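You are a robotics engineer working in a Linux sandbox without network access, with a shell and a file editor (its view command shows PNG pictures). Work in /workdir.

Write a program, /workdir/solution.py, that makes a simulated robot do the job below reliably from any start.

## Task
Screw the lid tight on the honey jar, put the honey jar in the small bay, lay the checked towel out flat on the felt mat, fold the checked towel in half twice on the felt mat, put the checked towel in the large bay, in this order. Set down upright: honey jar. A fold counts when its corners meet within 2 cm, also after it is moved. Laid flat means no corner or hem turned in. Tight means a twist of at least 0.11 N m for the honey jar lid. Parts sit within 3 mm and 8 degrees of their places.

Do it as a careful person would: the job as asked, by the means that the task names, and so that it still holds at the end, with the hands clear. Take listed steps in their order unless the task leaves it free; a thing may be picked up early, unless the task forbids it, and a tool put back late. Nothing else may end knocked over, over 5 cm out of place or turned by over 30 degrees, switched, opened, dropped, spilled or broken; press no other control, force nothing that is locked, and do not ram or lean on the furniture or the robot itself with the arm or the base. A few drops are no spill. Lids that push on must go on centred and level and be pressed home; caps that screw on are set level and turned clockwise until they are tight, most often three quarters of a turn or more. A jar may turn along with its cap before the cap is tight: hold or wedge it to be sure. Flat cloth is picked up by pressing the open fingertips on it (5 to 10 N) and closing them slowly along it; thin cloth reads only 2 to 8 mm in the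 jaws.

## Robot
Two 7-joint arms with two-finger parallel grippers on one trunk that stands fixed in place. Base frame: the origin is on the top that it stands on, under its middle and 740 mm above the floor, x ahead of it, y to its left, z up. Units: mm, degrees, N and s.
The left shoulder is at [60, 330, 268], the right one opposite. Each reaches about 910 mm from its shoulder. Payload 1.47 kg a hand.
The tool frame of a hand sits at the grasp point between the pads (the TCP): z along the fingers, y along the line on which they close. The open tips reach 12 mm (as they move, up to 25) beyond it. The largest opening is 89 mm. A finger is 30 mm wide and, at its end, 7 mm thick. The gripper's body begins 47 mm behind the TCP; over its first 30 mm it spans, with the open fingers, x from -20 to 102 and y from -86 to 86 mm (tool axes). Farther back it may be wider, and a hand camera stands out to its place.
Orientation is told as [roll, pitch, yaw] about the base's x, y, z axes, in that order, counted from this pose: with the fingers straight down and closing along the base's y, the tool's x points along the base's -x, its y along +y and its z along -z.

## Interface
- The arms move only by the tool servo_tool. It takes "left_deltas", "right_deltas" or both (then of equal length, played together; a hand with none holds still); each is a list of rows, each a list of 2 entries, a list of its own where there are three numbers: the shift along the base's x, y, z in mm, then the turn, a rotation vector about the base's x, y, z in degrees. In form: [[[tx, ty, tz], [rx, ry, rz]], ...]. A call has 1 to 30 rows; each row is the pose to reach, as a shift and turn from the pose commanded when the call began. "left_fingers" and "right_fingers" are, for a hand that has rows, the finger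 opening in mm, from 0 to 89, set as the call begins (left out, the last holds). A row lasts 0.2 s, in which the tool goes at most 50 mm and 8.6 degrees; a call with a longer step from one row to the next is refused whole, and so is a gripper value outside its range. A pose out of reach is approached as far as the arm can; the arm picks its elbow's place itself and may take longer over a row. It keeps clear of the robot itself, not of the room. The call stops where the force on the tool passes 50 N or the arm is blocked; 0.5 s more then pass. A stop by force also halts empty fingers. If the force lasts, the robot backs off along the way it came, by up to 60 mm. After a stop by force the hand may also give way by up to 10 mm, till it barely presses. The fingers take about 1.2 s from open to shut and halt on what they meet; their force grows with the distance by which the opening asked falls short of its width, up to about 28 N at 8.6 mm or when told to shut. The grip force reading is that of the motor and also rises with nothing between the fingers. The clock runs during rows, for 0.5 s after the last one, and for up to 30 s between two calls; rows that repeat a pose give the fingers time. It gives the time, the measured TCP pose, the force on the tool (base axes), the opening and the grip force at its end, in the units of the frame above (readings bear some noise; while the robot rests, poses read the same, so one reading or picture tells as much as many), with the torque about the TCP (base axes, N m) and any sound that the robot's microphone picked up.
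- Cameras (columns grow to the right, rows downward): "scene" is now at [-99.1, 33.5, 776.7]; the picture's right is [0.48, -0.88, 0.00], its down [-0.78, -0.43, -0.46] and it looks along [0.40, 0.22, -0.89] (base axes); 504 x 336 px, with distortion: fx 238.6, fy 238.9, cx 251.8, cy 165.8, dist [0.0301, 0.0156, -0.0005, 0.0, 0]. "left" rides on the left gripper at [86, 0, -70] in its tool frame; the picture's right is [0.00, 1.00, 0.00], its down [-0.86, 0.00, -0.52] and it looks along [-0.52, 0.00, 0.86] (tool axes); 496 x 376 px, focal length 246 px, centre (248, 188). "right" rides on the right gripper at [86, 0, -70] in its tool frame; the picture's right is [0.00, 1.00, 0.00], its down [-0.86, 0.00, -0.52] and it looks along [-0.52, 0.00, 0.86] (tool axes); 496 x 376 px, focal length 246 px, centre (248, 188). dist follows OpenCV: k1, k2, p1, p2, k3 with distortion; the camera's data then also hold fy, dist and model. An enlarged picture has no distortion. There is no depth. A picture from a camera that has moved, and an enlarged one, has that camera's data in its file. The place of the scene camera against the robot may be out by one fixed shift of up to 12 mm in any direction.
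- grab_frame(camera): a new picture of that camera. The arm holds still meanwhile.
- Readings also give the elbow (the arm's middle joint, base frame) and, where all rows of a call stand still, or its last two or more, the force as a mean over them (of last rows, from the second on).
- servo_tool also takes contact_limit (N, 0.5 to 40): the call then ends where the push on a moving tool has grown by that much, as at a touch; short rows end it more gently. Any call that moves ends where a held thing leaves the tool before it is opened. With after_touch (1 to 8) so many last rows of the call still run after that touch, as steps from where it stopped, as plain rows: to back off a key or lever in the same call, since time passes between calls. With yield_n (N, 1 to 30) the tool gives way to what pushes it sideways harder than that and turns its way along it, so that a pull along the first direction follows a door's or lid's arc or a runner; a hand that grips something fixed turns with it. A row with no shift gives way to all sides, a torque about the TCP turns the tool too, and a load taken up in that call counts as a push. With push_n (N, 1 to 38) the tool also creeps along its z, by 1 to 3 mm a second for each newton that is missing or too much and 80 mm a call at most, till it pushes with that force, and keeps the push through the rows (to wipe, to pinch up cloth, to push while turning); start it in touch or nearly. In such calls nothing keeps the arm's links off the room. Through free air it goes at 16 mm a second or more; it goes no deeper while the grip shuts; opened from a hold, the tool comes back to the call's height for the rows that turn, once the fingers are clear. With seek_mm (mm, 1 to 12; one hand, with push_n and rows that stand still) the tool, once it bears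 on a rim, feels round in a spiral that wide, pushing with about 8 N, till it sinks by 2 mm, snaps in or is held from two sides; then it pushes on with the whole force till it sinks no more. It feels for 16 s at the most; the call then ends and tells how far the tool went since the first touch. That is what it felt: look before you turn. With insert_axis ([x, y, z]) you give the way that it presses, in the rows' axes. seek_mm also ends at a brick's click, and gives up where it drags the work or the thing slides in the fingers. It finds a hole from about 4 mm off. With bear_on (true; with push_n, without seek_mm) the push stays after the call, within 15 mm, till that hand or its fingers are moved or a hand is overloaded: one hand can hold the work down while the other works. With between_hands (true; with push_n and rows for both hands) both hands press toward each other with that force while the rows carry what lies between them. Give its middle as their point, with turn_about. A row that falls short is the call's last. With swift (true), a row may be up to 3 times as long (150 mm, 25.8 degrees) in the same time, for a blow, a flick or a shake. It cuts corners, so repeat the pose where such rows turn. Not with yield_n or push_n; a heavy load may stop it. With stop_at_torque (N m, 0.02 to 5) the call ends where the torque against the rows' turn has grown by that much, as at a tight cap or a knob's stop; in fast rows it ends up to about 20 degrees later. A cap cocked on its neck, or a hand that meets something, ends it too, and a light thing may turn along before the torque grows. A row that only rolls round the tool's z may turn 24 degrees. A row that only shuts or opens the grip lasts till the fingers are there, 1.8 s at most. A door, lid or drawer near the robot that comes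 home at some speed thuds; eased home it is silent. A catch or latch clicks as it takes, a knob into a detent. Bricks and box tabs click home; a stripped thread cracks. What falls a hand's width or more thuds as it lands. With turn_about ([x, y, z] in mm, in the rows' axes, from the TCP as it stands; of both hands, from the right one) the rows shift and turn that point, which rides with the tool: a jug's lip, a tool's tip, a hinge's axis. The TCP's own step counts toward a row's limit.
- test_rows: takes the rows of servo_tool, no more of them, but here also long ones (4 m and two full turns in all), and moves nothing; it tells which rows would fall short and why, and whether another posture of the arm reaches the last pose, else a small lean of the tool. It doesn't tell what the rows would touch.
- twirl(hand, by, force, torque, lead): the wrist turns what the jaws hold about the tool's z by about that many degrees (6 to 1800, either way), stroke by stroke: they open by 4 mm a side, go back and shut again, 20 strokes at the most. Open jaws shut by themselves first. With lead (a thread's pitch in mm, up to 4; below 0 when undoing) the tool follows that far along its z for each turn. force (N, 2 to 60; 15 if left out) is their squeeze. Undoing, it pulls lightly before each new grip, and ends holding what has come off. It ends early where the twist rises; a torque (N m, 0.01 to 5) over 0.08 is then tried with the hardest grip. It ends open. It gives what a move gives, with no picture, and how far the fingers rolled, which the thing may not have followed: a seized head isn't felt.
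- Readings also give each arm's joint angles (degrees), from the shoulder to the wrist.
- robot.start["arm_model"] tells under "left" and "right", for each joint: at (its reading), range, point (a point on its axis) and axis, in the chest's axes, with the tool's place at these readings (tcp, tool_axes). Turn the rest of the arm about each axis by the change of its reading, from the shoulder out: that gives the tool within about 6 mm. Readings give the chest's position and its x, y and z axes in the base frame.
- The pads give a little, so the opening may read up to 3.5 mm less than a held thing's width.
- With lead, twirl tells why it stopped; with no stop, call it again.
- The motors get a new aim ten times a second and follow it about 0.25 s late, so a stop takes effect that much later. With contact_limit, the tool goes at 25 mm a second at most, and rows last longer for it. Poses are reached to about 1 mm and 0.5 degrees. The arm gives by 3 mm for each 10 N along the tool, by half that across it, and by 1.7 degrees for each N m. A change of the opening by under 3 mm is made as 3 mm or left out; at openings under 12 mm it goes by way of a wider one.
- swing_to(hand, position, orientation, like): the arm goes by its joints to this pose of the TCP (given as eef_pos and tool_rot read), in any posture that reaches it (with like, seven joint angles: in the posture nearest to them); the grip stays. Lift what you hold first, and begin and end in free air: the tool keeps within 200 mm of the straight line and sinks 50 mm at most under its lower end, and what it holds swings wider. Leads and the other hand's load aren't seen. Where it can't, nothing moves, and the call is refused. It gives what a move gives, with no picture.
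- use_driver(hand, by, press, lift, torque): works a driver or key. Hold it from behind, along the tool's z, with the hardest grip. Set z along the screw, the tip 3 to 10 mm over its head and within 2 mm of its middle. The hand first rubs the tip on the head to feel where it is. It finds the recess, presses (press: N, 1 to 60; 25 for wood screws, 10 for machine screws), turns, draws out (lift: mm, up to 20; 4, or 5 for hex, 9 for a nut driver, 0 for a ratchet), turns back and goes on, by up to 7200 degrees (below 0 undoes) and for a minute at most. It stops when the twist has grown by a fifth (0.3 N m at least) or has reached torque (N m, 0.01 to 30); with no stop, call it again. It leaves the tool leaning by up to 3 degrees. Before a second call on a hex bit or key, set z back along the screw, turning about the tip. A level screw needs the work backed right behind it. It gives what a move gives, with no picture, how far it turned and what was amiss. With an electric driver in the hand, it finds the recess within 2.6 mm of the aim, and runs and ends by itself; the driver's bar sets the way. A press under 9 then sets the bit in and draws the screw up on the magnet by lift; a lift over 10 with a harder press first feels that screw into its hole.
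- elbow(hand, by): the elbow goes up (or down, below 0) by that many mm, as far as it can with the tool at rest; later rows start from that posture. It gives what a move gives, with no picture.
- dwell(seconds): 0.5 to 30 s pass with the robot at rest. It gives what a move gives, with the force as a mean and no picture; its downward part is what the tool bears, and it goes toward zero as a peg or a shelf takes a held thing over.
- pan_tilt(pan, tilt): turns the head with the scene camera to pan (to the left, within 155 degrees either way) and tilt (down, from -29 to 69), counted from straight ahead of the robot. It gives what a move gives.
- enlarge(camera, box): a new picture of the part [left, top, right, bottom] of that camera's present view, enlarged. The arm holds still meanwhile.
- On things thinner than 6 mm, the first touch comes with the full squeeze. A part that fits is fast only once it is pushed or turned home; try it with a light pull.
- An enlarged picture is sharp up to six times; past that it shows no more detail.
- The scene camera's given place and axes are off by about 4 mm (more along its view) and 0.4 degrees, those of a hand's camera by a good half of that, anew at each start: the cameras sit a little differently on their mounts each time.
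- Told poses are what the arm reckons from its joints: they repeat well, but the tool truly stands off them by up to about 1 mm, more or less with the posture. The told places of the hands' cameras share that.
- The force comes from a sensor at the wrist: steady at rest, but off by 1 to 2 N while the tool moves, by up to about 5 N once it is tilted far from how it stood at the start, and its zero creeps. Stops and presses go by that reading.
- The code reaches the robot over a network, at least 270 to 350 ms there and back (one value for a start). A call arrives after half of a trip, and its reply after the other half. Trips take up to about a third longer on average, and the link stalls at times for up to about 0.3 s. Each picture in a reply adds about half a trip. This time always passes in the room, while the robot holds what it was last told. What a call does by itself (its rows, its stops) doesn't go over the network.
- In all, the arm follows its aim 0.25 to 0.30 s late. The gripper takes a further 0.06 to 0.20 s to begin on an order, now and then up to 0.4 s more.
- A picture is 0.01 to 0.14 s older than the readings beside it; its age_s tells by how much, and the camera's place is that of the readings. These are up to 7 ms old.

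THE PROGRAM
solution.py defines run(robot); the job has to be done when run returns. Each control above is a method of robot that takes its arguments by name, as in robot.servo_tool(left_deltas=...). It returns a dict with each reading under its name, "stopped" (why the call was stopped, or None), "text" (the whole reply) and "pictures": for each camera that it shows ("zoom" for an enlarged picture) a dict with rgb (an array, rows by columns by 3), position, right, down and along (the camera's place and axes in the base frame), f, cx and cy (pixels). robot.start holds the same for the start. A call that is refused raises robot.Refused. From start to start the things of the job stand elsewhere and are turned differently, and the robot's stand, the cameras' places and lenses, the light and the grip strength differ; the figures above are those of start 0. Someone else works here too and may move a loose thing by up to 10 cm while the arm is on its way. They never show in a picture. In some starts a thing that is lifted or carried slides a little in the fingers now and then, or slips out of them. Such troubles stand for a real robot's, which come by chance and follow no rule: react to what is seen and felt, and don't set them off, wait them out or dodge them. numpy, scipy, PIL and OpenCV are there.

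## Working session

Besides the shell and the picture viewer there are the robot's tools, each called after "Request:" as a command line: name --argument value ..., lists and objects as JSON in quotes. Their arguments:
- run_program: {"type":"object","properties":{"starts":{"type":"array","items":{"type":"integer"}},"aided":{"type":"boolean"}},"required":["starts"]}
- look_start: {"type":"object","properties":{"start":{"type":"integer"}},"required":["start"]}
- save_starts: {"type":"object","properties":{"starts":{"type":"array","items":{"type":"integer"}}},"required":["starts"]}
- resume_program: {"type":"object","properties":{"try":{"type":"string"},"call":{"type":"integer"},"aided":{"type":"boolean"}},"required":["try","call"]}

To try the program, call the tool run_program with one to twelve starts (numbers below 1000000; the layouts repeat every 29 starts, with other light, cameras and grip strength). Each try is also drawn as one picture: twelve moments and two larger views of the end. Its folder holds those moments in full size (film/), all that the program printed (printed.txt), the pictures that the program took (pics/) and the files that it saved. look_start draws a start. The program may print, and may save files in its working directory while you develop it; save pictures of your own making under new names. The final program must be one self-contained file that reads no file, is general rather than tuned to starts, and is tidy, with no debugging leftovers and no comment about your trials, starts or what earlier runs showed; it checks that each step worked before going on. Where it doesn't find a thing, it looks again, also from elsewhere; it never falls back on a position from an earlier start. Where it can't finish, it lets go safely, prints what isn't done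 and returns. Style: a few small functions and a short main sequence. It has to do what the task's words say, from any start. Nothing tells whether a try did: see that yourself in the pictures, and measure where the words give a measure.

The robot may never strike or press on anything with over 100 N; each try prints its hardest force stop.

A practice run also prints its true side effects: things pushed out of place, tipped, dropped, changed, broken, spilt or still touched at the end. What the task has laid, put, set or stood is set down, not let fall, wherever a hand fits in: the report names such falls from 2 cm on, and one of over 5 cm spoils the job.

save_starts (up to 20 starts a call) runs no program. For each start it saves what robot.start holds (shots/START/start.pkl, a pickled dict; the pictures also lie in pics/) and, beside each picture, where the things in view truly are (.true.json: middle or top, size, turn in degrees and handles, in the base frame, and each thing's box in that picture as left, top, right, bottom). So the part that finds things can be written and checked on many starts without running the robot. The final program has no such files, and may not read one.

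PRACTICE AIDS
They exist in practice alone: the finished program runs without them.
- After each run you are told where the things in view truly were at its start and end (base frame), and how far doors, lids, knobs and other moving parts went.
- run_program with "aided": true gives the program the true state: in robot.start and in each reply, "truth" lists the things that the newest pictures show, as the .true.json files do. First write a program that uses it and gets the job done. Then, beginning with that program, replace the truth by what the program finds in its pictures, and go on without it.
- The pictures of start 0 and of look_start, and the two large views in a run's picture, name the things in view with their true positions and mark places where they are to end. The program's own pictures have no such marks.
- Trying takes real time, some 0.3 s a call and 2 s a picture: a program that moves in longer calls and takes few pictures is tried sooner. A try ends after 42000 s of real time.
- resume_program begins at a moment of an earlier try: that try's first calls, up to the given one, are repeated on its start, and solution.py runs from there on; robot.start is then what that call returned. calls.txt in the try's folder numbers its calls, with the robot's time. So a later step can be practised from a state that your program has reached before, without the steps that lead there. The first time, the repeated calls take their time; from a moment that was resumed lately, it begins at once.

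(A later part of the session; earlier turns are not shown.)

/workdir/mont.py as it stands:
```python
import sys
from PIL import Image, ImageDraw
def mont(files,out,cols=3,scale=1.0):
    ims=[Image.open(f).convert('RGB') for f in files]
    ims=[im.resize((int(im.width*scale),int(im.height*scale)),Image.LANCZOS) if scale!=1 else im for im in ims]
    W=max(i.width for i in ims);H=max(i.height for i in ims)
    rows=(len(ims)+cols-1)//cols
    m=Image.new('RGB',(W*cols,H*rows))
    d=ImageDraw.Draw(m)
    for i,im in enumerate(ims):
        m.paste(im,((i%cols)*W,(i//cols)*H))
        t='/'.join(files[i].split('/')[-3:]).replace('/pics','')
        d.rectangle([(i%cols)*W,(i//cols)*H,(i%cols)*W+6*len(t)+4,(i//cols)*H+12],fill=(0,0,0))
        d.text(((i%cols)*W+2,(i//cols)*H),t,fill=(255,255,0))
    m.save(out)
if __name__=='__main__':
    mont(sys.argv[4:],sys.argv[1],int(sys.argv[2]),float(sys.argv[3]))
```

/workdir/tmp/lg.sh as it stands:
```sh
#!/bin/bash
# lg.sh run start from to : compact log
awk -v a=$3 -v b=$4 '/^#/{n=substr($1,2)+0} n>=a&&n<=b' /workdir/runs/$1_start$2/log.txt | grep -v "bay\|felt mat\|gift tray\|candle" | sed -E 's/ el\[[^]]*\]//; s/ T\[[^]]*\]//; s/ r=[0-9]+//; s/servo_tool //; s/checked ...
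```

View /workdir/tmp/m.png

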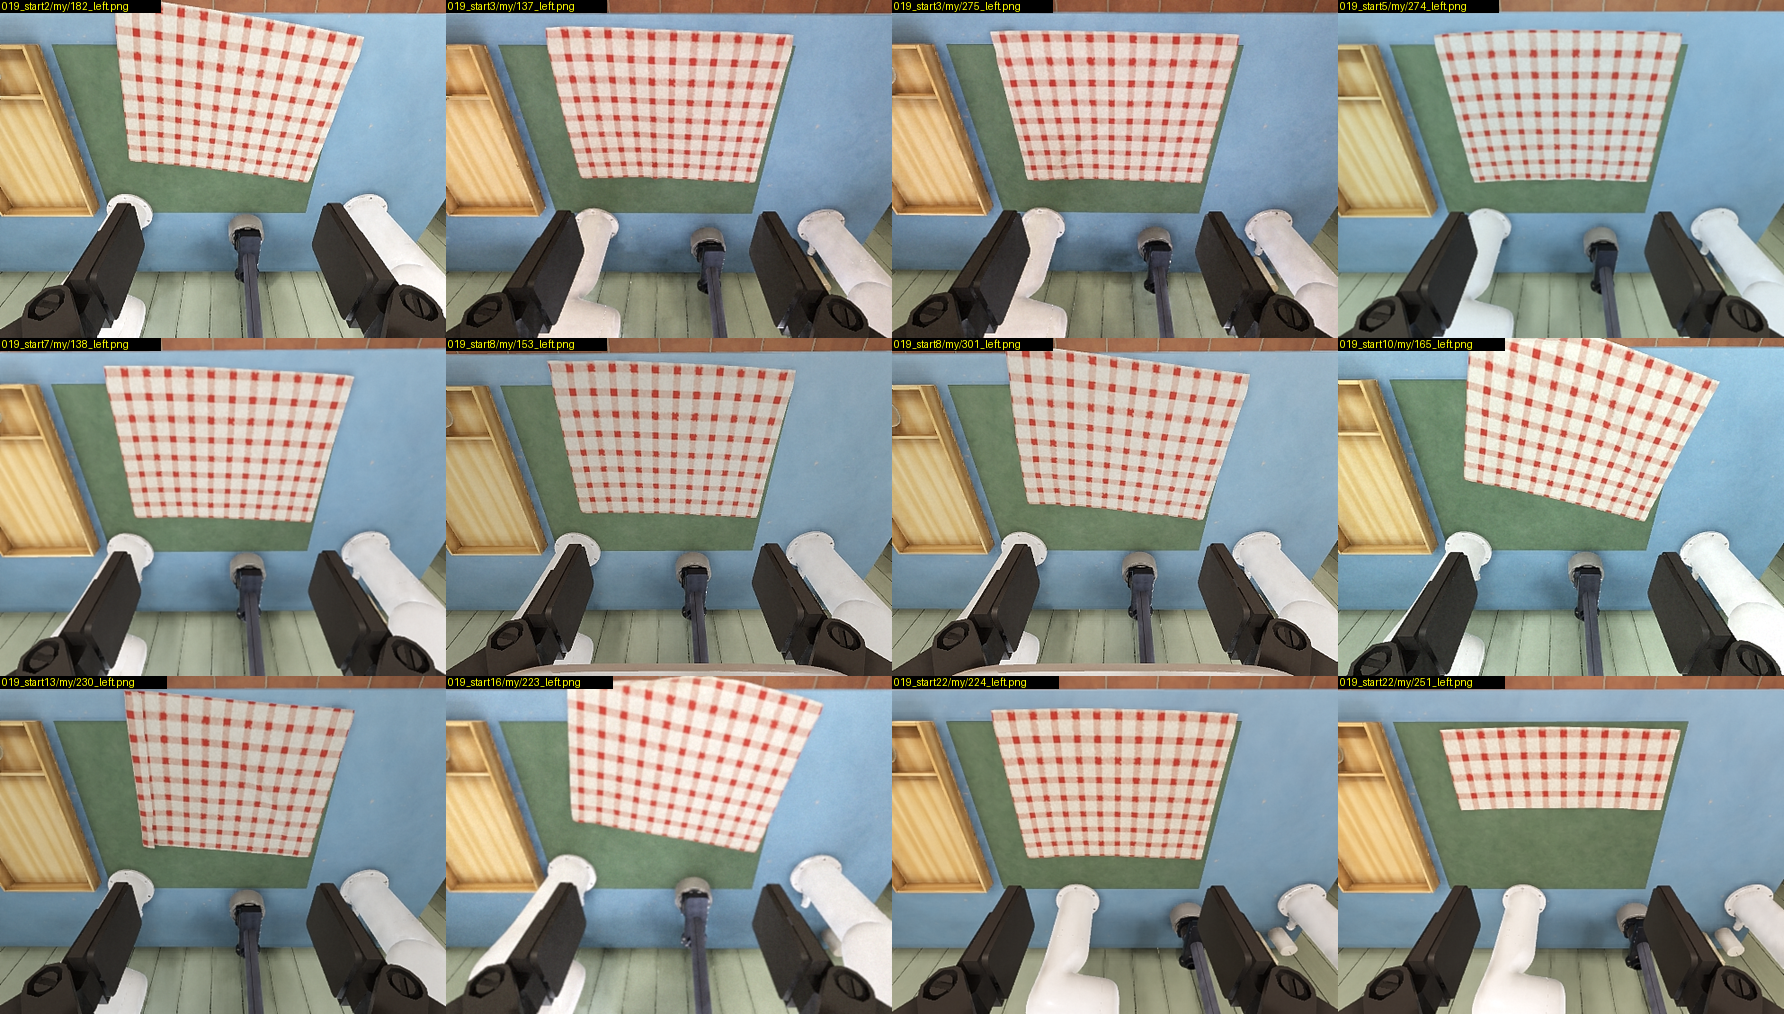

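```bash
cd /workdir; R=runs/019_start; ls ${R}22/my | grep png | tr '\n' ' '; echo; f=""; for p in "2 244" "3 191" "7 192" "8 215" "13 292" "22 278"; do set -- $p; s=$(ls $R$1/my/*scene.png | head -1); f="$f $s $R$1/my/$2_left.png"; done; python3 mont.py tmp/m.png 4 0.9 $f; bash tmp/lg.sh 019 22 251 278
```

```text
003_left.png 005_left.png 008_right.png 010_right.png 012_right.png 014_right.png 025_right.png 031_right.png 038_right.png 115_right.png 117_right.png 119_right.png 144_left.png 146_left.png 159_left.png 161_left.png 163_left.png 172_right.png 183_zoom.png 190_left.png 205_left.png 209_right.png 224_left.png 226_left.png 233_right.png 251_left.png 253_left.png 267_scene.png 278_left.png 282_left.png 284_left.png 294_right.png 296_right.png 298_right.png 312_left.png 314_left.png 329_right.png 340_zoom.png 

#251 t=488.9 grab_frame look<search camera=left >>> first [430.2 222.1] [172.5 466.5] 0.9585209951664698 
#252 t=491.7 travel<look left=89  l [496.6 221.6 230.3] [ 0 0 -180] F[-0.5 0.4 0.7] w=88.8/0.1 j7=13 
#253 t=491.7 grab_frame look<side_middle camera=left >>> side [array([506.9,457.3]),array([510.4, -9.3])] 
#254 t=494.4 press<pinch left=44  l [502.3 224.5 106.6] [ 0 -17 180] F[-0.8 0.1 0.4] w=44.0/0.0 j7=9 
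#255 t=496.0 press<pinch   l [501.9 223.8 32.3] [ 0 -17 180] F[-0.9 0.1 1.2] w=44.0/0.0 j7=9  * [[511,452,6],[511,-3,9],[510,-8,4],[510,450,4]] open=0.53 top=10 
#256 t=497.4 press<pinch push_n=7 left=44  l [501.9 223.8 31.6] [ 0 -16 -180] F[-2.2 0.5 9.4] w=44.5/0.9 j7=9 
#257 t=503.6 pinch<fold_across push_n=7 left=0  l [503.5 224.6 33.1] [ 0 -17 -180] F[-0.7 1.6 7.5] w=3.6/4.9 j7=9  * [[532,433,3],[533,18,6],[510,-8,4],[512,447,5]] open=0.5 top=21 
#258 t=504.7 rise<pinch   l [500.4 224.1 43.2] [ 0 -17 -180] F[-0.8 0. 0.2] w=2.8/3.0 j7=9  * [[533,433,3],[533,18,6],[510,-8,4],[512,447,5]] open=0.5 top=31 
#259 t=507.8 swing_to travel<fold_across   r [299.2 104.6 152.1] [ 0 17 -180] F[0.4 0.3 0. ] w=88.8/0.0 j7=82 
#260 t=509.4 fold_across<fold_and_stow right=44  r [333.5 223.7 107.4] [ 0 17 -180] F[ 0.1 0.1 -0.1] w=44.0/0.0 j7=83 
#261 t=511.3 press<pinch right=44  r [359.2 223.8 107.4] [ 0 17 180] F[ 0.2 0.3 -0.3] w=44.0/0.0 j7=81 
#262 t=513.6 press<pinch   r [359.2 223.9 32.6] [ 0 17 -180] F[ 0.2 0.5 -0.1] w=44.0/0.0 j7=84  * [[533,433,3],[533,18,6],[510,-8,4],[512,447,5]] open=0.51 top=31 
#263 t=515.0 press<pinch push_n=7 right=44  r [360.6 225.2 30.7] [ 0 17 -180] F[-2.5 -2.3 8. ] w=44.8/1.3 j7=84  * [[533,433,3],[533,18,6],[510,-8,4],[512,447,5]] open=0.5 top=31 
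#264 t=521.1 pinch<fold_across push_n=7 right=0  r [362.7 224.9 31.9] [ 0 17 180] F[-0.7 -1.9 7.3] w=3.6/7.9 j7=84  * [[524,431,4],[515,20,6],[493,-5,4],[504,446,4]] open=0.49 top=33 
#265 t=522.3 rise<pinch   r [361. 223.9 40.9] [ 0 17 -180] F[ 0.3 0.3 -0.4] w=3.6/7.9 j7=83  * [[523,430,4],[515,21,6],[493,-4,4],[502,445,5]] open=0.49 top=37 
#266 t=525.2 shift_pair<fold_across   l [500.6 224. 274.1] [ 0 -17 180] F[-0.6 0.1 -0.2] w=2.8/3.3 j7=13  r [360.5 224.1 272. ] [ 0 17 -180] F[ 0.1 0.3 -0.6] w=3.6/7.3 j7=73  * [[504,221,36],[502,200,36],[420,184,4],[415,248,4]] open=0.09 top=266 
#267 t=525.2 grab_frame fold_across<fold_and_stow camera=scene  * [[505,219,37],[501,220,35],[419,184,4],[415,247,4]] open=0.07 top=266 
#268 t=528.3 shift_pair<fold_across   l [501. 293.9 263.8] [ 0 -17 180] F[-0.7 0. 0.2] w=2.8/3.4 j7=15  r [361.5 293.7 262.2] [ 0 17 -180] F[ 0.1 0.2 -0.6] w=3.6/7.5 j7=72  * [[495,292,26],[498,285,25],[420,223,4],[408,263,4]] open=0.09 top=256 
#269 t=532.7 shift_pair<fold_across   l [500.2 24.4 38.9] [ 0 -17 -180] F[-0.8 0.1 0.5] w=3.1/3.1 j7=50  r [361.4 26.7 40.3] [ -1 17 180] F[-0.2 2.8 4.7] w=3.9/22.4 j7=84  * [[513,233,5],[505,231,4],[406,235,4],[383,252,20]] open=0.28 top=42 
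#270 t=536.1 release<fold_across left=30 right=30  l [500.1 24.5 38.9] [ 0 -17 -180] F[-0.8 0.2 0.4] w=30.0/0.0 j7=50  r [361.7 28.1 42.9] [ -1 17 180] F[ 0.1 0.4 -0.4] w=30.5/0.1 j7=84  * [[513,234,5],[505,231,4],[406,235,4],[383,253,19]] open=0.29 top=41 
#271 t=537.6 rise<release   l [500.1 24.2 84.5] [ 0 -17 -180] F[-0.7 -0.1 0.2] w=30.0/0.0 j7=49  r [360.9 24.1 82.8] [ 0 17 -180] F[ 0.2 0.3 -0.1] w=30.5/0.1 j7=77  * [[513,233,5],[505,231,4],[406,235,4],[383,253,19]] open=0.29 top=41 
#272 t=539.5 fold_across<fold_and_stow   r [330.3 -95.5 152. ] [ 0 17 -180] F[ 0.2 0.1 -0.2] w=30.5/0.1 j7=62 
#273 t=542.5 swing_to travel<park   r [ 340. -579.6 250.7] [ 0 0 138] F[ 0.4 0.6 -0.3] w=30.5/0.0 j7=0 
#274 t=544.4 travel<park right=89  r [ 340.1 -579.6 250.6] [ 0 0 138] F[ 0. 0.4 -0.2] w=88.8/0.0 j7=0 
#275 t=545.6 withdraw<travel   l [517.4 23.9 140.6] [ 0 -17 180] F[-0.6 0.1 0.2] w=30.0/0.0 j7=48 
#276 t=547.8 swing_to travel<look   l [453.1 220.1 410.4] [ 0 0 180] F[-0.6 0.5 0. ] w=30.0/0.1 j7=15 
#277 t=549.7 travel<look left=89  l [453.8 220.2 409.7] [ 0 0 -180] F[-0.4 0.2 0.1] w=88.8/0.1 j7=15 
#278 t=549.7 grab_frame look<search camera=left >>> second [400.6 126.2] [230. 257.5] 0.7995073551929287 >>> fold_and_stow: the second fold is not even 
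```

View /workdir/tmp/m.png

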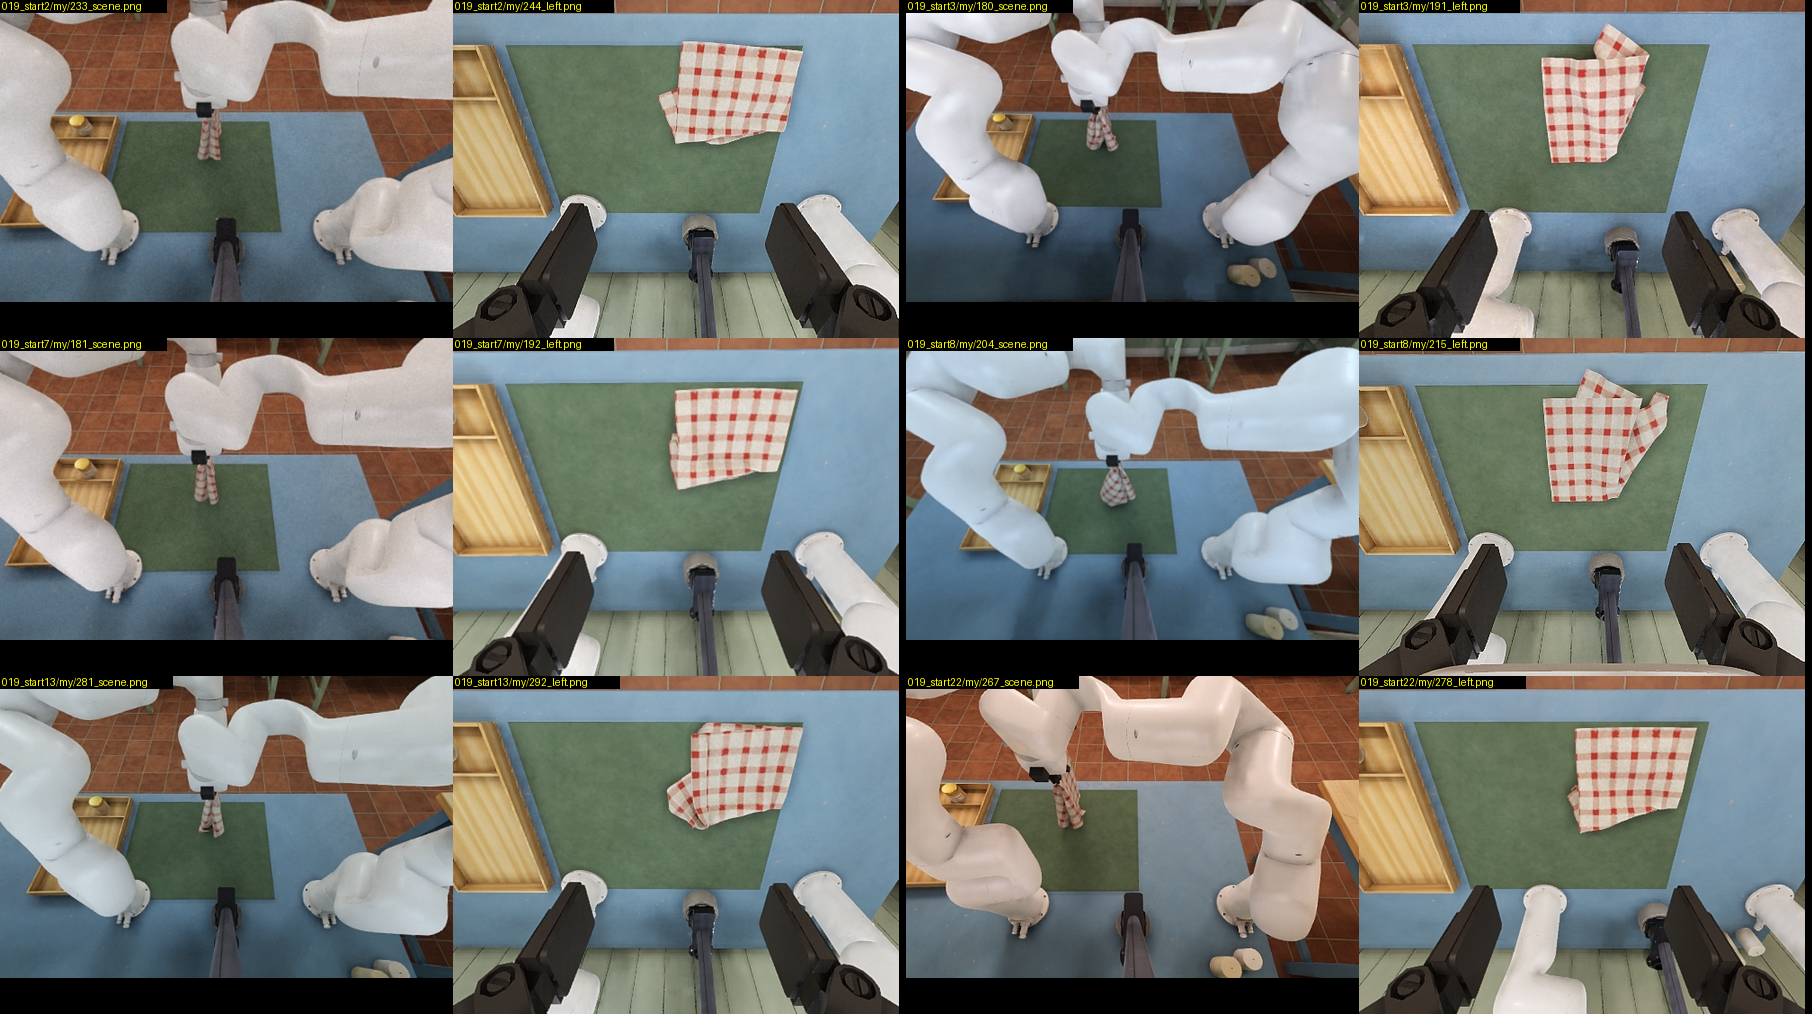

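```bash
cd /workdir; R=runs/019_start; python3 mont.py tmp/m.png 4 0.9 ${R}2/my/211_left.png ${R}2/my/219_left.png ${R}8/my/182_left.png ${R}8/my/190_left.png ${R}13/my/259_left.png ${R}13/my/267_left.png ${R}5/my/303_left.png ${R}5/my/311_left.png; bash tmp/lg.sh 019 5 301 322;  bash tmp/lg.sh 019 2 211 233
```

```text
#301 t=646.3 grab_frame look<search camera=left >>> first [427.8 122.7] [175.5 469.5] 0.9494963141450848 
#302 t=649.1 travel<look left=89  l [495.5 123.1 230.1] [ 0 0 -180] F[-0.8 -0.4 -0.2] w=88.8/0.1 j7=25 
#303 t=649.1 grab_frame look<side_middle camera=left >>> side [array([506.8,357.3]),array([ 509.7,-110.2])] 
#304 t=651.4 press<fold_across left=44  l [488.5 123.7 107.2] [ 0 -17 180] F[-1.1 0. -0.5] w=44.5/0.1 j7=18 
#305 t=652.9 press<fold_across   l [488.2 123. 32.7] [ 0 -17 180] F[-0.8 -0.2 0.1] w=44.5/0.0 j7=17  * [[509,-107,4],[509,350,7],[508,351,8],[511,-103,5]] open=0.52 top=10 
#306 t=654.4 press<fold_across push_n=4 left=44  l [488.3 122.9 31.4] [ 0 -17 -180] F[-1.4 0.1 5.3] w=44.5/0.6 j7=17 
#307 t=655.9 fold_across<fold_and_stow push_n=4  l [477.5 123.1 31.6] [ 0 -16 180] F[1. 0.3 2.8] w=44.5/0.0 j7=18  * [[509,-105,4],[509,350,7],[509,349,9],[511,-101,5]] open=0.5 top=14 
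#308 t=657.2 rise<fold_across   l [475.3 124. 74.4] [ 0 -17 180] F[-0.9 -0.2 -0.4] w=44.0/0.0 j7=18  * [[509,-106,4],[509,350,7],[509,349,9],[511,-101,5]] open=0.51 top=15 
#309 t=658.5 withdraw<travel   l [494.9 123.8 140.1] [ 0 -17 180] F[-1.1 -0.1 -1.2] w=44.0/0.0 j7=19 
#310 t=660.0 travel<look left=89  l [493.2 123. 230.2] [ 0 0 -180] F[-0.7 -0.5 -0.5] w=88.8/0.0 j7=25 
#311 t=660.0 grab_frame look<side_middle camera=left >>> side [array([507.7,356.5]),array([ 510.5,-109.5])] 
#312 t=662.5 press<pinch left=44  l [498.6 123.6 107.3] [ 0 -17 -180] F[-0.6 0.1 0.1] w=44.5/0.0 j7=19 
#313 t=664.1 press<pinch   l [497.8 123.7 32. ] [ 0 -17 180] F[-0.8 0. 0.3] w=44.5/0.5 j7=17  * [[509,-106,4],[509,350,7],[509,349,9],[511,-101,5]] open=0.51 top=14 
#314 t=665.7 press<pinch push_n=7 left=44  l [497.7 123.4 31.1] [ 0 -16 -180] F[-1.9 1.4 9.5] w=44.8/1.0 j7=18 
#315 t=671.8 pinch<fold_across push_n=7 left=0  l [499.2 123.9 32.6] [ 0 -16 180] F[-1.3 1.5 7.4] w=3.1/11.2 j7=17  * [[521,-92,4],[524,331,6],[524,331,8],[526,-80,5]] open=0.49 top=28 
#316 t=673.0 rise<pinch   l [496.1 123.3 41.6] [ 0 -17 180] F[-1. -0.1 -0.6] w=2.8/10.3 j7=18  * [[521,-92,4],[524,331,7],[524,330,8],[526,-80,5]] open=0.48 top=35 
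#317 t=676.0 swing_to travel<fold_across   r [297.6 4.1 152.2] [ 0 17 -180] F[ 1.5 0.3 -0.7] w=88.5/0.0 j7=74 
#318 t=678.0 fold_across<fold_and_stow right=44  r [333.4 122.8 107.2] [ 0 17 180] F[ 1.5 0.4 -1.1] w=43.7/0.1 j7=86 
#319 t=679.2 press<pinch right=44  r [357.7 124.1 108.2] [ 0 17 -180] F[ 1.2 0.5 -0.9] w=43.7/0.0 j7=83 
#320 t=680.7 press<pinch   r [358.2 123.1 31.9] [ 0 17 180] F[ 1.4 0.5 -0.7] w=43.7/0.1 j7=91 
#321 t=682.2 press<pinch push_n=7 right=44  r [358.8 124.2 30.3] [ 0 17 180] F[-1.2 -1. 7.8] w=44.5/1.9 j7=91 
#322 t=685.3 pinch<fold_across push_n=7 right=0  r [359.9 124.2 31. ] [ 0 17 180] F[-0.3 -1. 7.7] w=3.1/28.1 j7=91  * [[508,-91,4],[521,331,7],[520,328,8],[511,-79,5]] open=0.47 top=36 >>> TROUBLE late 

#211 t=442.1 grab_frame look<side_middle camera=left >>> side [array([488.1,284.3]),array([ 471.4,-191.2])] 
#212 t=444.3 press<fold_across left=44  l [458.8 46.6 107.3] [ 0 -17 180] F[ 0.4 0.3 -0.1] w=43.8/0.0 j7=26 
#213 t=445.8 press<fold_across   l [458.5 46.2 32.2] [ 0 -17 -180] F[ 0.3 -0.1 1. ] w=43.8/0.2 j7=25  * [[484,274,7],[467,-178,5],[467,-171,4],[449,286,5]] open=0.53 top=20 
#214 t=447.4 press<fold_across push_n=4 left=44  l [458. 46.6 31.9] [ 0 -17 180] F[ 0.9 -0.8 3.1] w=43.8/0.4 j7=25 
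#215 t=449.3 fold_across<fold_and_stow push_n=4  l [438.7 47. 32.2] [ 0 -17 -180] F[ 2. -0.2 2.3] w=43.8/0.3 j7=26  * [[485,269,6],[468,-175,5],[467,-168,4],[449,285,5]] open=0.5 top=20 
#216 t=450.6 rise<fold_across   l [437.6 47.2 75.9] [ 0 -17 -180] F[ 0.1 -0.5 -0.8] w=43.8/0.1 j7=27  * [[485,269,7],[468,-174,5],[467,-168,4],[449,285,5]] open=0.51 top=20 
#217 t=452.1 withdraw<travel   l [457. 46.7 140.1] [ 0 -17 -180] F[ 0.5 -0.2 0.3] w=43.8/0.0 j7=27 
#218 t=454.2 travel<look left=89  l [464.3 46.6 229.7] [ 0 0 180] F[ 0.4 -0.3 -0.1] w=88.9/0.1 j7=34 
#219 t=454.2 grab_frame look<side_middle camera=left >>> side [array([491.7,284.4]),array([ 471.9,-187.4])] 
#220 t=456.9 press<pinch left=44  l [460.8 48.9 107.4] [ 0 -17 180] F[ 0.4 0.1 -0.4] w=43.8/0.0 j7=26 
#221 t=458.4 press<pinch   l [460.7 48.1 31.9] [ 0 -17 180] F[ 0.4 -0.3 -0.3] w=43.8/0.1 j7=25 
#222 t=460.0 press<pinch push_n=7 left=44  l [460.9 47.8 31.2] [ 0 -17 180] F[-0.7 1.7 8.8] w=44.1/1.3 j7=25 
#223 t=466.1 pinch<fold_across push_n=7 left=0  l [461. 45.5 32. ] [ 0 -17 -180] F[ 0. -2.3 7.3] w=4.5/3.6 j7=25  * [[495,254,6],[476,-161,4],[467,-168,4],[449,285,5]] open=0.51 top=20 
#224 t=467.8 rise<pinch   l [459.2 49. 40.6] [ 0 -17 -180] F[ 0.4 -0.4 -0.5] w=2.4/28.0 j7=25  * [[496,253,5],[477,-159,4],[467,-168,4],[449,285,5]] open=0.51 top=29 
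#225 t=471.0 swing_to travel<fold_across   r [254. -70.6 152.3] [ 0 17 180] F[ 0.1 -0.1 0.6] w=88.9/0.0 j7=80  * [[496,253,5],[477,-159,4],[467,-168,4],[449,285,5]] open=0.51 top=30 
#226 t=473.0 fold_across<fold_and_stow right=44  r [290. 48.5 107. ] [ 0 17 -180] F[ 0.2 -0.1 0.2] w=44.4/0.0 j7=84  * [[496,253,5],[478,-159,4],[467,-168,4],[449,285,5]] open=0.51 top=29 
#227 t=474.1 press<pinch right=44  r [315. 49. 107.1] [ 0 17 -180] F[ 0.1 -0.4 0.3] w=44.4/0.1 j7=82 
#228 t=475.6 press<pinch   r [314.1 48.7 33.4] [ 0 17 180] F[ 0.8 -1.1 2.3] w=44.4/0.0 j7=91  * [[494,253,6],[474,-158,4],[465,-168,4],[448,285,5]] open=0.51 top=30 
#229 t=477.1 press<pinch push_n=7 right=44  r [315.2 48.7 31. ] [ 0 17 180] F[-0.3 -2.1 5.7] w=44.8/1.0 j7=91  * [[494,253,6],[473,-158,4],[464,-168,4],[447,285,5]] open=0.5 top=30 
#230 t=481.0 pinch<fold_across push_n=7 right=0  r [315.8 49.7 32. ] [ 0 17 180] F[-0.4 -1.6 7. ] w=2.8/28.1 j7=91  * [[491,252,6],[448,-153,5],[442,-164,4],[447,285,5]] open=0.5 top=30 
#231 t=482.1 rise<pinch   r [314.8 48.2 42.8] [ 0 17 180] F[ 0.4 -0.3 0.4] w=2.8/27.9 j7=90  * [[491,252,6],[448,-153,5],[442,-164,4],[447,285,5]] open=0.5 top=33 
#232 t=484.6 shift_pair<fold_across   l [459. 49.2 272. ] [ 0 -17 -180] F[ 0.1 -0.1 -0.8] w=2.4/28.0 j7=30  r [315. 47.9 274.1] [ 0 17 180] F[ 0.6 -0.3 0. ] w=2.8/27.5 j7=70  * [[477,54,36],[428,14,39],[399,25,20],[402,78,4]] open=0.09 top=265 
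#233 t=484.6 grab_frame fold_across<fold_and_stow camera=scene  * [[474,42,36],[430,25,38],[399,42,19],[401,78,4]] open=0.07 top=265 
```

View /workdir/tmp/m.png

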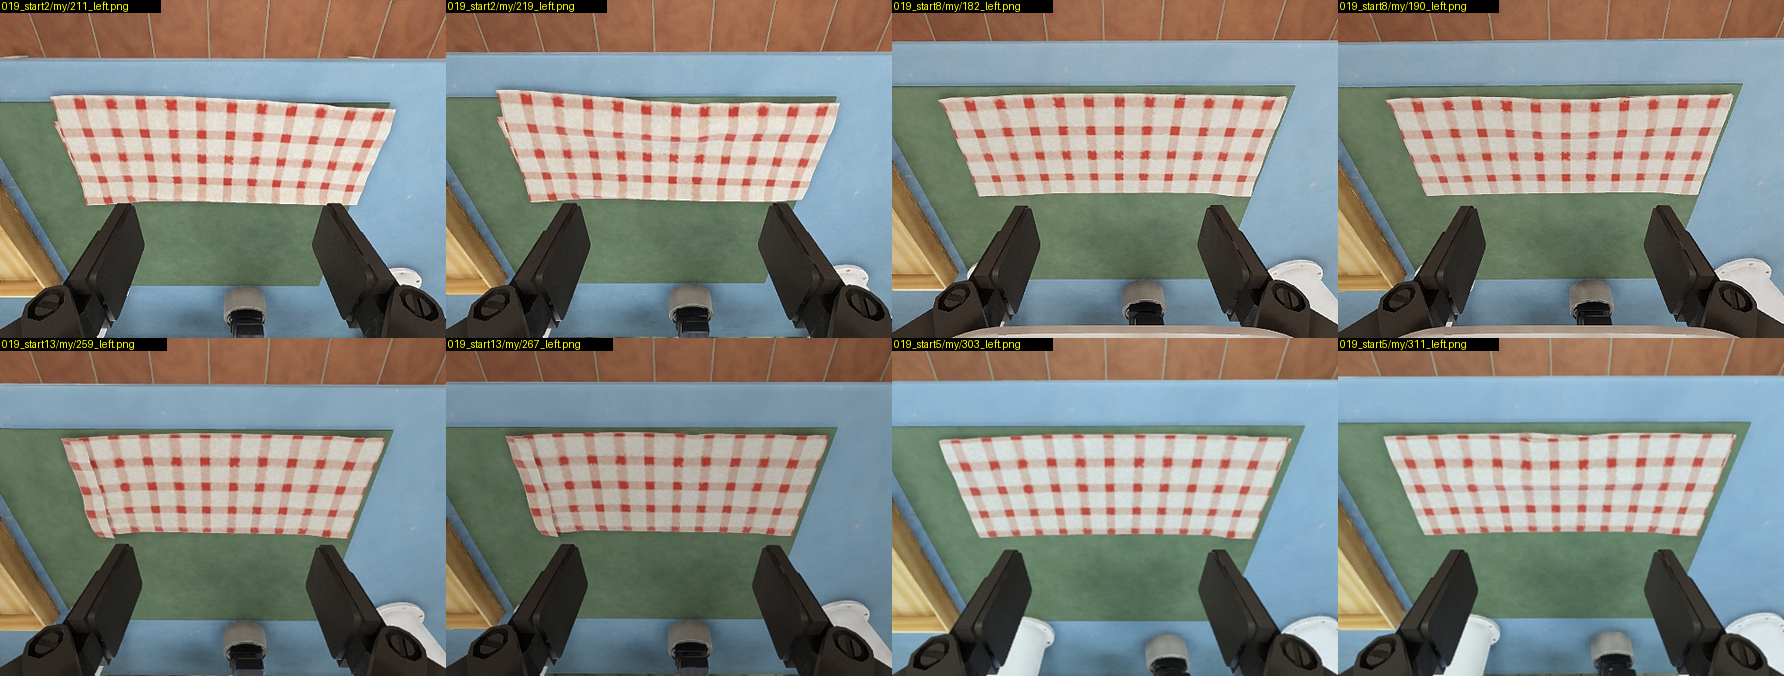

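```bash
cd /workdir; for p in "8 190 207" "13 267 284" "3 166 184" "7 167 184"; do set -- $p; echo == $1; bash tmp/lg.sh 019 $1 $2 $3 | grep -E "pinch<fold|rise<|shift_pair|grab" | sed -E 's/ j7=-?[0-9]+//g'| cut -c1-290; done
```

```text
== 8
#190 t=382.2 grab_frame look<side_middle camera=left >>> side [array([459. ,293.4]),array([ 460.2,-165.1])] 
#194 t=393.7 pinch<fold_across push_n=7 left=0  l [445.2 64.7 33.2] [ 0 -17 -180] F[0.1 2.2 7.5] w=2.8/9.1  * [[480,271,11],[475,-142,4],[461,-162,4],[460,289,4]] open=0.5 top=22 
#195 t=394.8 rise<pinch   l [442.6 64.7 43.1] [ 0 -17 -180] F[0.1 0.5 0.1] w=2.8/9.3  * [[481,270,10],[475,-142,4],[461,-162,4],[460,289,4]] open=0.5 top=32 
#201 t=409.7 pinch<fold_across push_n=7 right=0  r [312.9 65.5 31.7] [ 0 17 180] F[ 0.5 -1.1 5.9] w=2.8/4.5  * [[468,266,10],[460,-136,4],[445,-156,4],[447,287,4]] open=0.48 top=32 
#202 t=410.7 rise<pinch   r [312.4 64.3 42.3] [ 0 17 180] F[-0.2 -0.4 0.2] w=2.8/3.8  * [[467,265,10],[460,-136,4],[445,-156,4],[447,286,4]] open=0.48 top=37 
#203 t=413.2 shift_pair<fold_across   l [442.8 64.4 274. ] [ 0 -17 -180] F[ 0.2 -0.1 0. ] w=2.8/9.5  r [312.3 64.3 272.9] [ 0 17 180] F[-0.3 0.1 -0.2] w=2.8/4.3  * [[447,67,38],[439,60,36],[385,25,4],[293,72,4]] open=0.11 top=267 
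#204 t=413.2 grab_frame fold_across<fold_and_stow camera=scene  * [[448,71,37],[436,68,35],[385,25,4],[293,71,4]] open=0.11 top=267 
#205 t=417.1 shift_pair<fold_across   l [544.3 129.8 273.1] [ 0 -17 -90] F[-0.5 1. -0.6] w=2.8/9.5  r [544.2 -0.7 271.2] [ 0 17 -90] F[-0.7 -0.3 -0.7] w=2.8/3.2  * [[544,139,36],[548,128,35],[575,56,-11],[570,-68,-13]] open=0.11 top=264 
#206 t=422.2 shift_pair<fold_across   l [244.8 129.4 39.9] [ 0 -17 -90] F[0.1 1.1 1.8] w=2.8/10.2  r [244.4 -0.7 39.2] [ 0 17 -90] F[0.6 0.2 1.7] w=4.0/7.1  * [[448,138,4],[451,145,4],[501,59,3],[462,-71,4]] open=0.33 top=33 
== 13
#267 t=589.3 grab_frame look<side_middle camera=left >>> side [array([468.3,258.9]),array([ 468. ,-163.5])] 
#271 t=601.2 pinch<fold_across push_n=7 left=0  l [457.4 48.7 32.4] [ 0 -17 -180] F[-0.7 1.9 7.3] w=3.2/9.7  * [[471,-151,5],[475,213,4],[476,214,9],[478,-141,3]] open=0.45 top=20 
#272 t=602.5 rise<pinch   l [455.2 48.6 43. ] [ 0 -17 -180] F[-0.4 0.2 -0.1] w=2.8/7.5  * [[471,-151,5],[475,213,4],[477,211,9],[478,-141,3]] open=0.45 top=31 
#278 t=618.3 pinch<fold_across push_n=7 right=0  r [317.7 48.1 31.7] [ 0 17 180] F[ 0.5 -0.2 5.5] w=3.6/10.0  * [[460,-150,4],[470,211,4],[470,207,10],[466,-141,4]] open=0.44 top=32 
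#279 t=619.5 rise<pinch   r [317. 47.5 41.8] [ 0 17 -180] F[ 0.2 0.3 -0.3] w=3.6/10.7  * [[460,-150,4],[469,211,4],[468,207,10],[466,-141,4]] open=0.44 top=35 
#280 t=622.1 shift_pair<fold_across   l [454.8 48.9 273. ] [ 0 -17 -180] F[-0.3 0.2 -0.6] w=2.8/7.7  r [316.3 46.8 271.9] [ 0 17 -180] F[ 0.3 0.2 -0.7] w=3.6/10.3  * [[392,14,17],[385,13,8],[454,76,28],[461,30,55]] open=0.09 top=263 
#281 t=622.1 grab_frame fold_across<fold_and_stow camera=scene  * [[368,22,6],[350,11,4],[454,76,27],[458,46,57]] open=0.09 top=263 
#282 t=625.3 shift_pair<fold_across   l [456.6 118.4 264.3] [ 0 -17 -180] F[-0.2 -0.1 -0.3] w=2.8/8.0  r [317.3 117.7 262.7] [ 0 17 -180] F[-0.1 0.4 -0.6] w=3.6/11.1  * [[345,88,5],[322,80,4],[458,162,24],[458,128,49]] open=0.1 top=253 
#283 t=630.2 shift_pair<fold_across   l [ 455.6 -152.8 41.5] [ 0 -17 180] F[-0.6 -0.6 3.4] w=2.8/7.7  r [ 317.3 -150.9 40.4] [ 0 17 -180] F[-0.8 2.5 5.2] w=3.6/27.6  * [[340,84,5],[327,72,4],[455,14,8],[465,22,17]] open=0.28 top=51 
== 3
#166 t=341.4 grab_frame look<side_middle camera=left >>> side [array([512.7,354. ]),array([ 510.7,-113.4])] 
#170 t=350.0 pinch<fold_across push_n=7 left=0  l [502.9 121.1 33.1] [ 0 -16 -180] F[0.9 1.5 7. ] w=2.5/21.6  * [[525,329,5],[528,-84,4],[522,-97,4],[523,331,4]] open=0.48 top=24 
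#171 t=351.1 rise<pinch   l [500.7 120.2 42.3] [ 0 -17 -180] F[-0.2 0.7 0.8] w=2.5/22.3  * [[526,327,5],[528,-84,4],[522,-97,4],[523,330,4]] open=0.48 top=33 
#177 t=366.0 pinch<fold_across push_n=7 right=0  r [361.2 120.2 30.5] [ 0 17 -180] F[-0.9 -2.1 5.7] w=1.9/8.7  * [[522,326,6],[522,-85,4],[517,-97,4],[520,331,6]] open=0.48 top=34 
#178 t=367.1 rise<pinch   r [360.6 119.5 41.7] [ 0 17 -180] F[ 0.1 -0.2 -0.1] w=1.9/9.1  * [[521,326,7],[521,-85,4],[516,-97,4],[520,331,6]] open=0.48 top=37 
#179 t=369.6 shift_pair<fold_across   l [500.8 120.2 272.8] [ 0 -17 -180] F[-0.1 0.4 0. ] w=2.5/22.0  r [360.3 119.4 272.9] [ 0 17 180] F[ 0. -0.2 -0.6] w=1.9/8.9  * [[507,124,38],[499,118,38],[426,71,4],[410,147,4]] open=0.09 top=267 
#180 t=369.6 grab_frame fold_across<fold_and_stow camera=scene  * [[508,116,38],[498,115,38],[426,71,4],[410,147,4]] open=0.09 top=267 
#181 t=373.5 shift_pair<fold_across   l [594.4 180.9 273. ] [ 0 -17 -90] F[-0.4 0.8 -0.5] w=2.5/21.9  r [595.7 40.3 273.2] [ 0 17 -90] F[ 0.2 -0.2 -0.5] w=1.9/8.5  * [[595,184,38],[596,175,37],[645,44,-18],[597,67,-10]] open=0.1 top=267 
#182 t=378.6 shift_pair<fold_across   l [293.7 179.9 39.5] [ 0 -17 -90] F[0.5 0.5 1.2] w=2.5/22.2  r [294.6 39.5 38.4] [ 0 17 -90] F[0.5 0.1 0. ] w=1.9/8.8  * [[497,193,4],[502,197,4],[558,75,1],[512,41,4]] open=0.3 top=39 
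#184 t=382.0 rise<release   l [293.4 180.3 84.3] [ 0 -17 -90] F[-0.6 0.7 -0.9] w=29.4/0.1  r [294.4 39.7 83.9] [ 0 17 -90] F[ 0.1 0.1 -0.1] w=30.1/0.1  * [[498,193,4],[502,197,4],[559,75,1],[512,41,4]] open=0.31 top=38 
== 7
#167 t=344.6 grab_frame look<side_middle camera=left >>> side [array([454.1,298. ]),array([ 459.7,-173.3])] 
#171 t=356.7 pinch<fold_across push_n=7 left=0  l [450.7 62. 32.8] [ 0 -17 -180] F[ 0.2 -0.5 6.8] w=4.5/3.6  * [[481,270,4],[477,-145,10],[460,-168,6],[460,288,7]] open=0.5 top=22 
#172 t=358.4 rise<pinch   l [448.1 62.3 42.1] [ 0 -17 -180] F[-0.6 -0.5 -0.3] w=2.5/27.6  * [[482,270,4],[479,-144,9],[460,-168,6],[460,288,7]] open=0.5 top=31 
#178 t=371.4 pinch<fold_across push_n=7 right=0  r [307.8 63.4 31.4] [ 0 17 180] F[ 0.1 -0.2 4.9] w=3.2/27.9  * [[471,267,5],[461,-141,12],[444,-165,6],[450,286,7]] open=0.49 top=31 
#179 t=372.5 rise<pinch   r [307. 62.1 41.3] [ 0 17 180] F[ 0.2 0.3 -0.3] w=3.2/27.9  * [[469,265,5],[461,-141,12],[444,-165,6],[448,284,7]] open=0.49 top=37 
#180 t=375.8 shift_pair<fold_across   l [448.2 62.6 271.9] [ 0 -17 -180] F[-0.3 -0.3 -0.6] w=2.5/27.7  r [307.3 62.8 271.9] [ 0 17 180] F[ 0. 0.1 -0.5] w=3.2/27.4  * [[449,67,35],[446,45,35],[397,46,4],[378,74,4]] open=0.06 top=267 
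#181 t=375.8 grab_frame fold_across<fold_and_stow camera=scene  * [[448,68,35],[445,51,34],[397,46,4],[378,74,4]] open=0.06 top=267 
#182 t=378.1 shift_pair<fold_across   l [448.2 132. 262.5] [ 0 -17 -180] F[-0.5 -0.4 -0.3] w=2.5/27.8  r [307.2 132.7 262.6] [ 0 17 180] F[ 0. 0.4 -0.6] w=3.2/28.0  * [[448,140,25],[441,115,25],[389,78,4],[378,96,4]] open=0.08 top=257 
#183 t=382.1 shift_pair<fold_across   l [ 448.5 -138.6 39.7] [ 0 -17 -180] F[ 0.2 -0.4 0.7] w=2.5/27.7  r [ 308.2 -135.9 41.4] [ 0 17 180] F[-0.2 2.3 6.1] w=3.5/27.8  * [[461,70,4],[446,66,4],[382,77,4],[368,85,5]] open=0.28 top=38 
```

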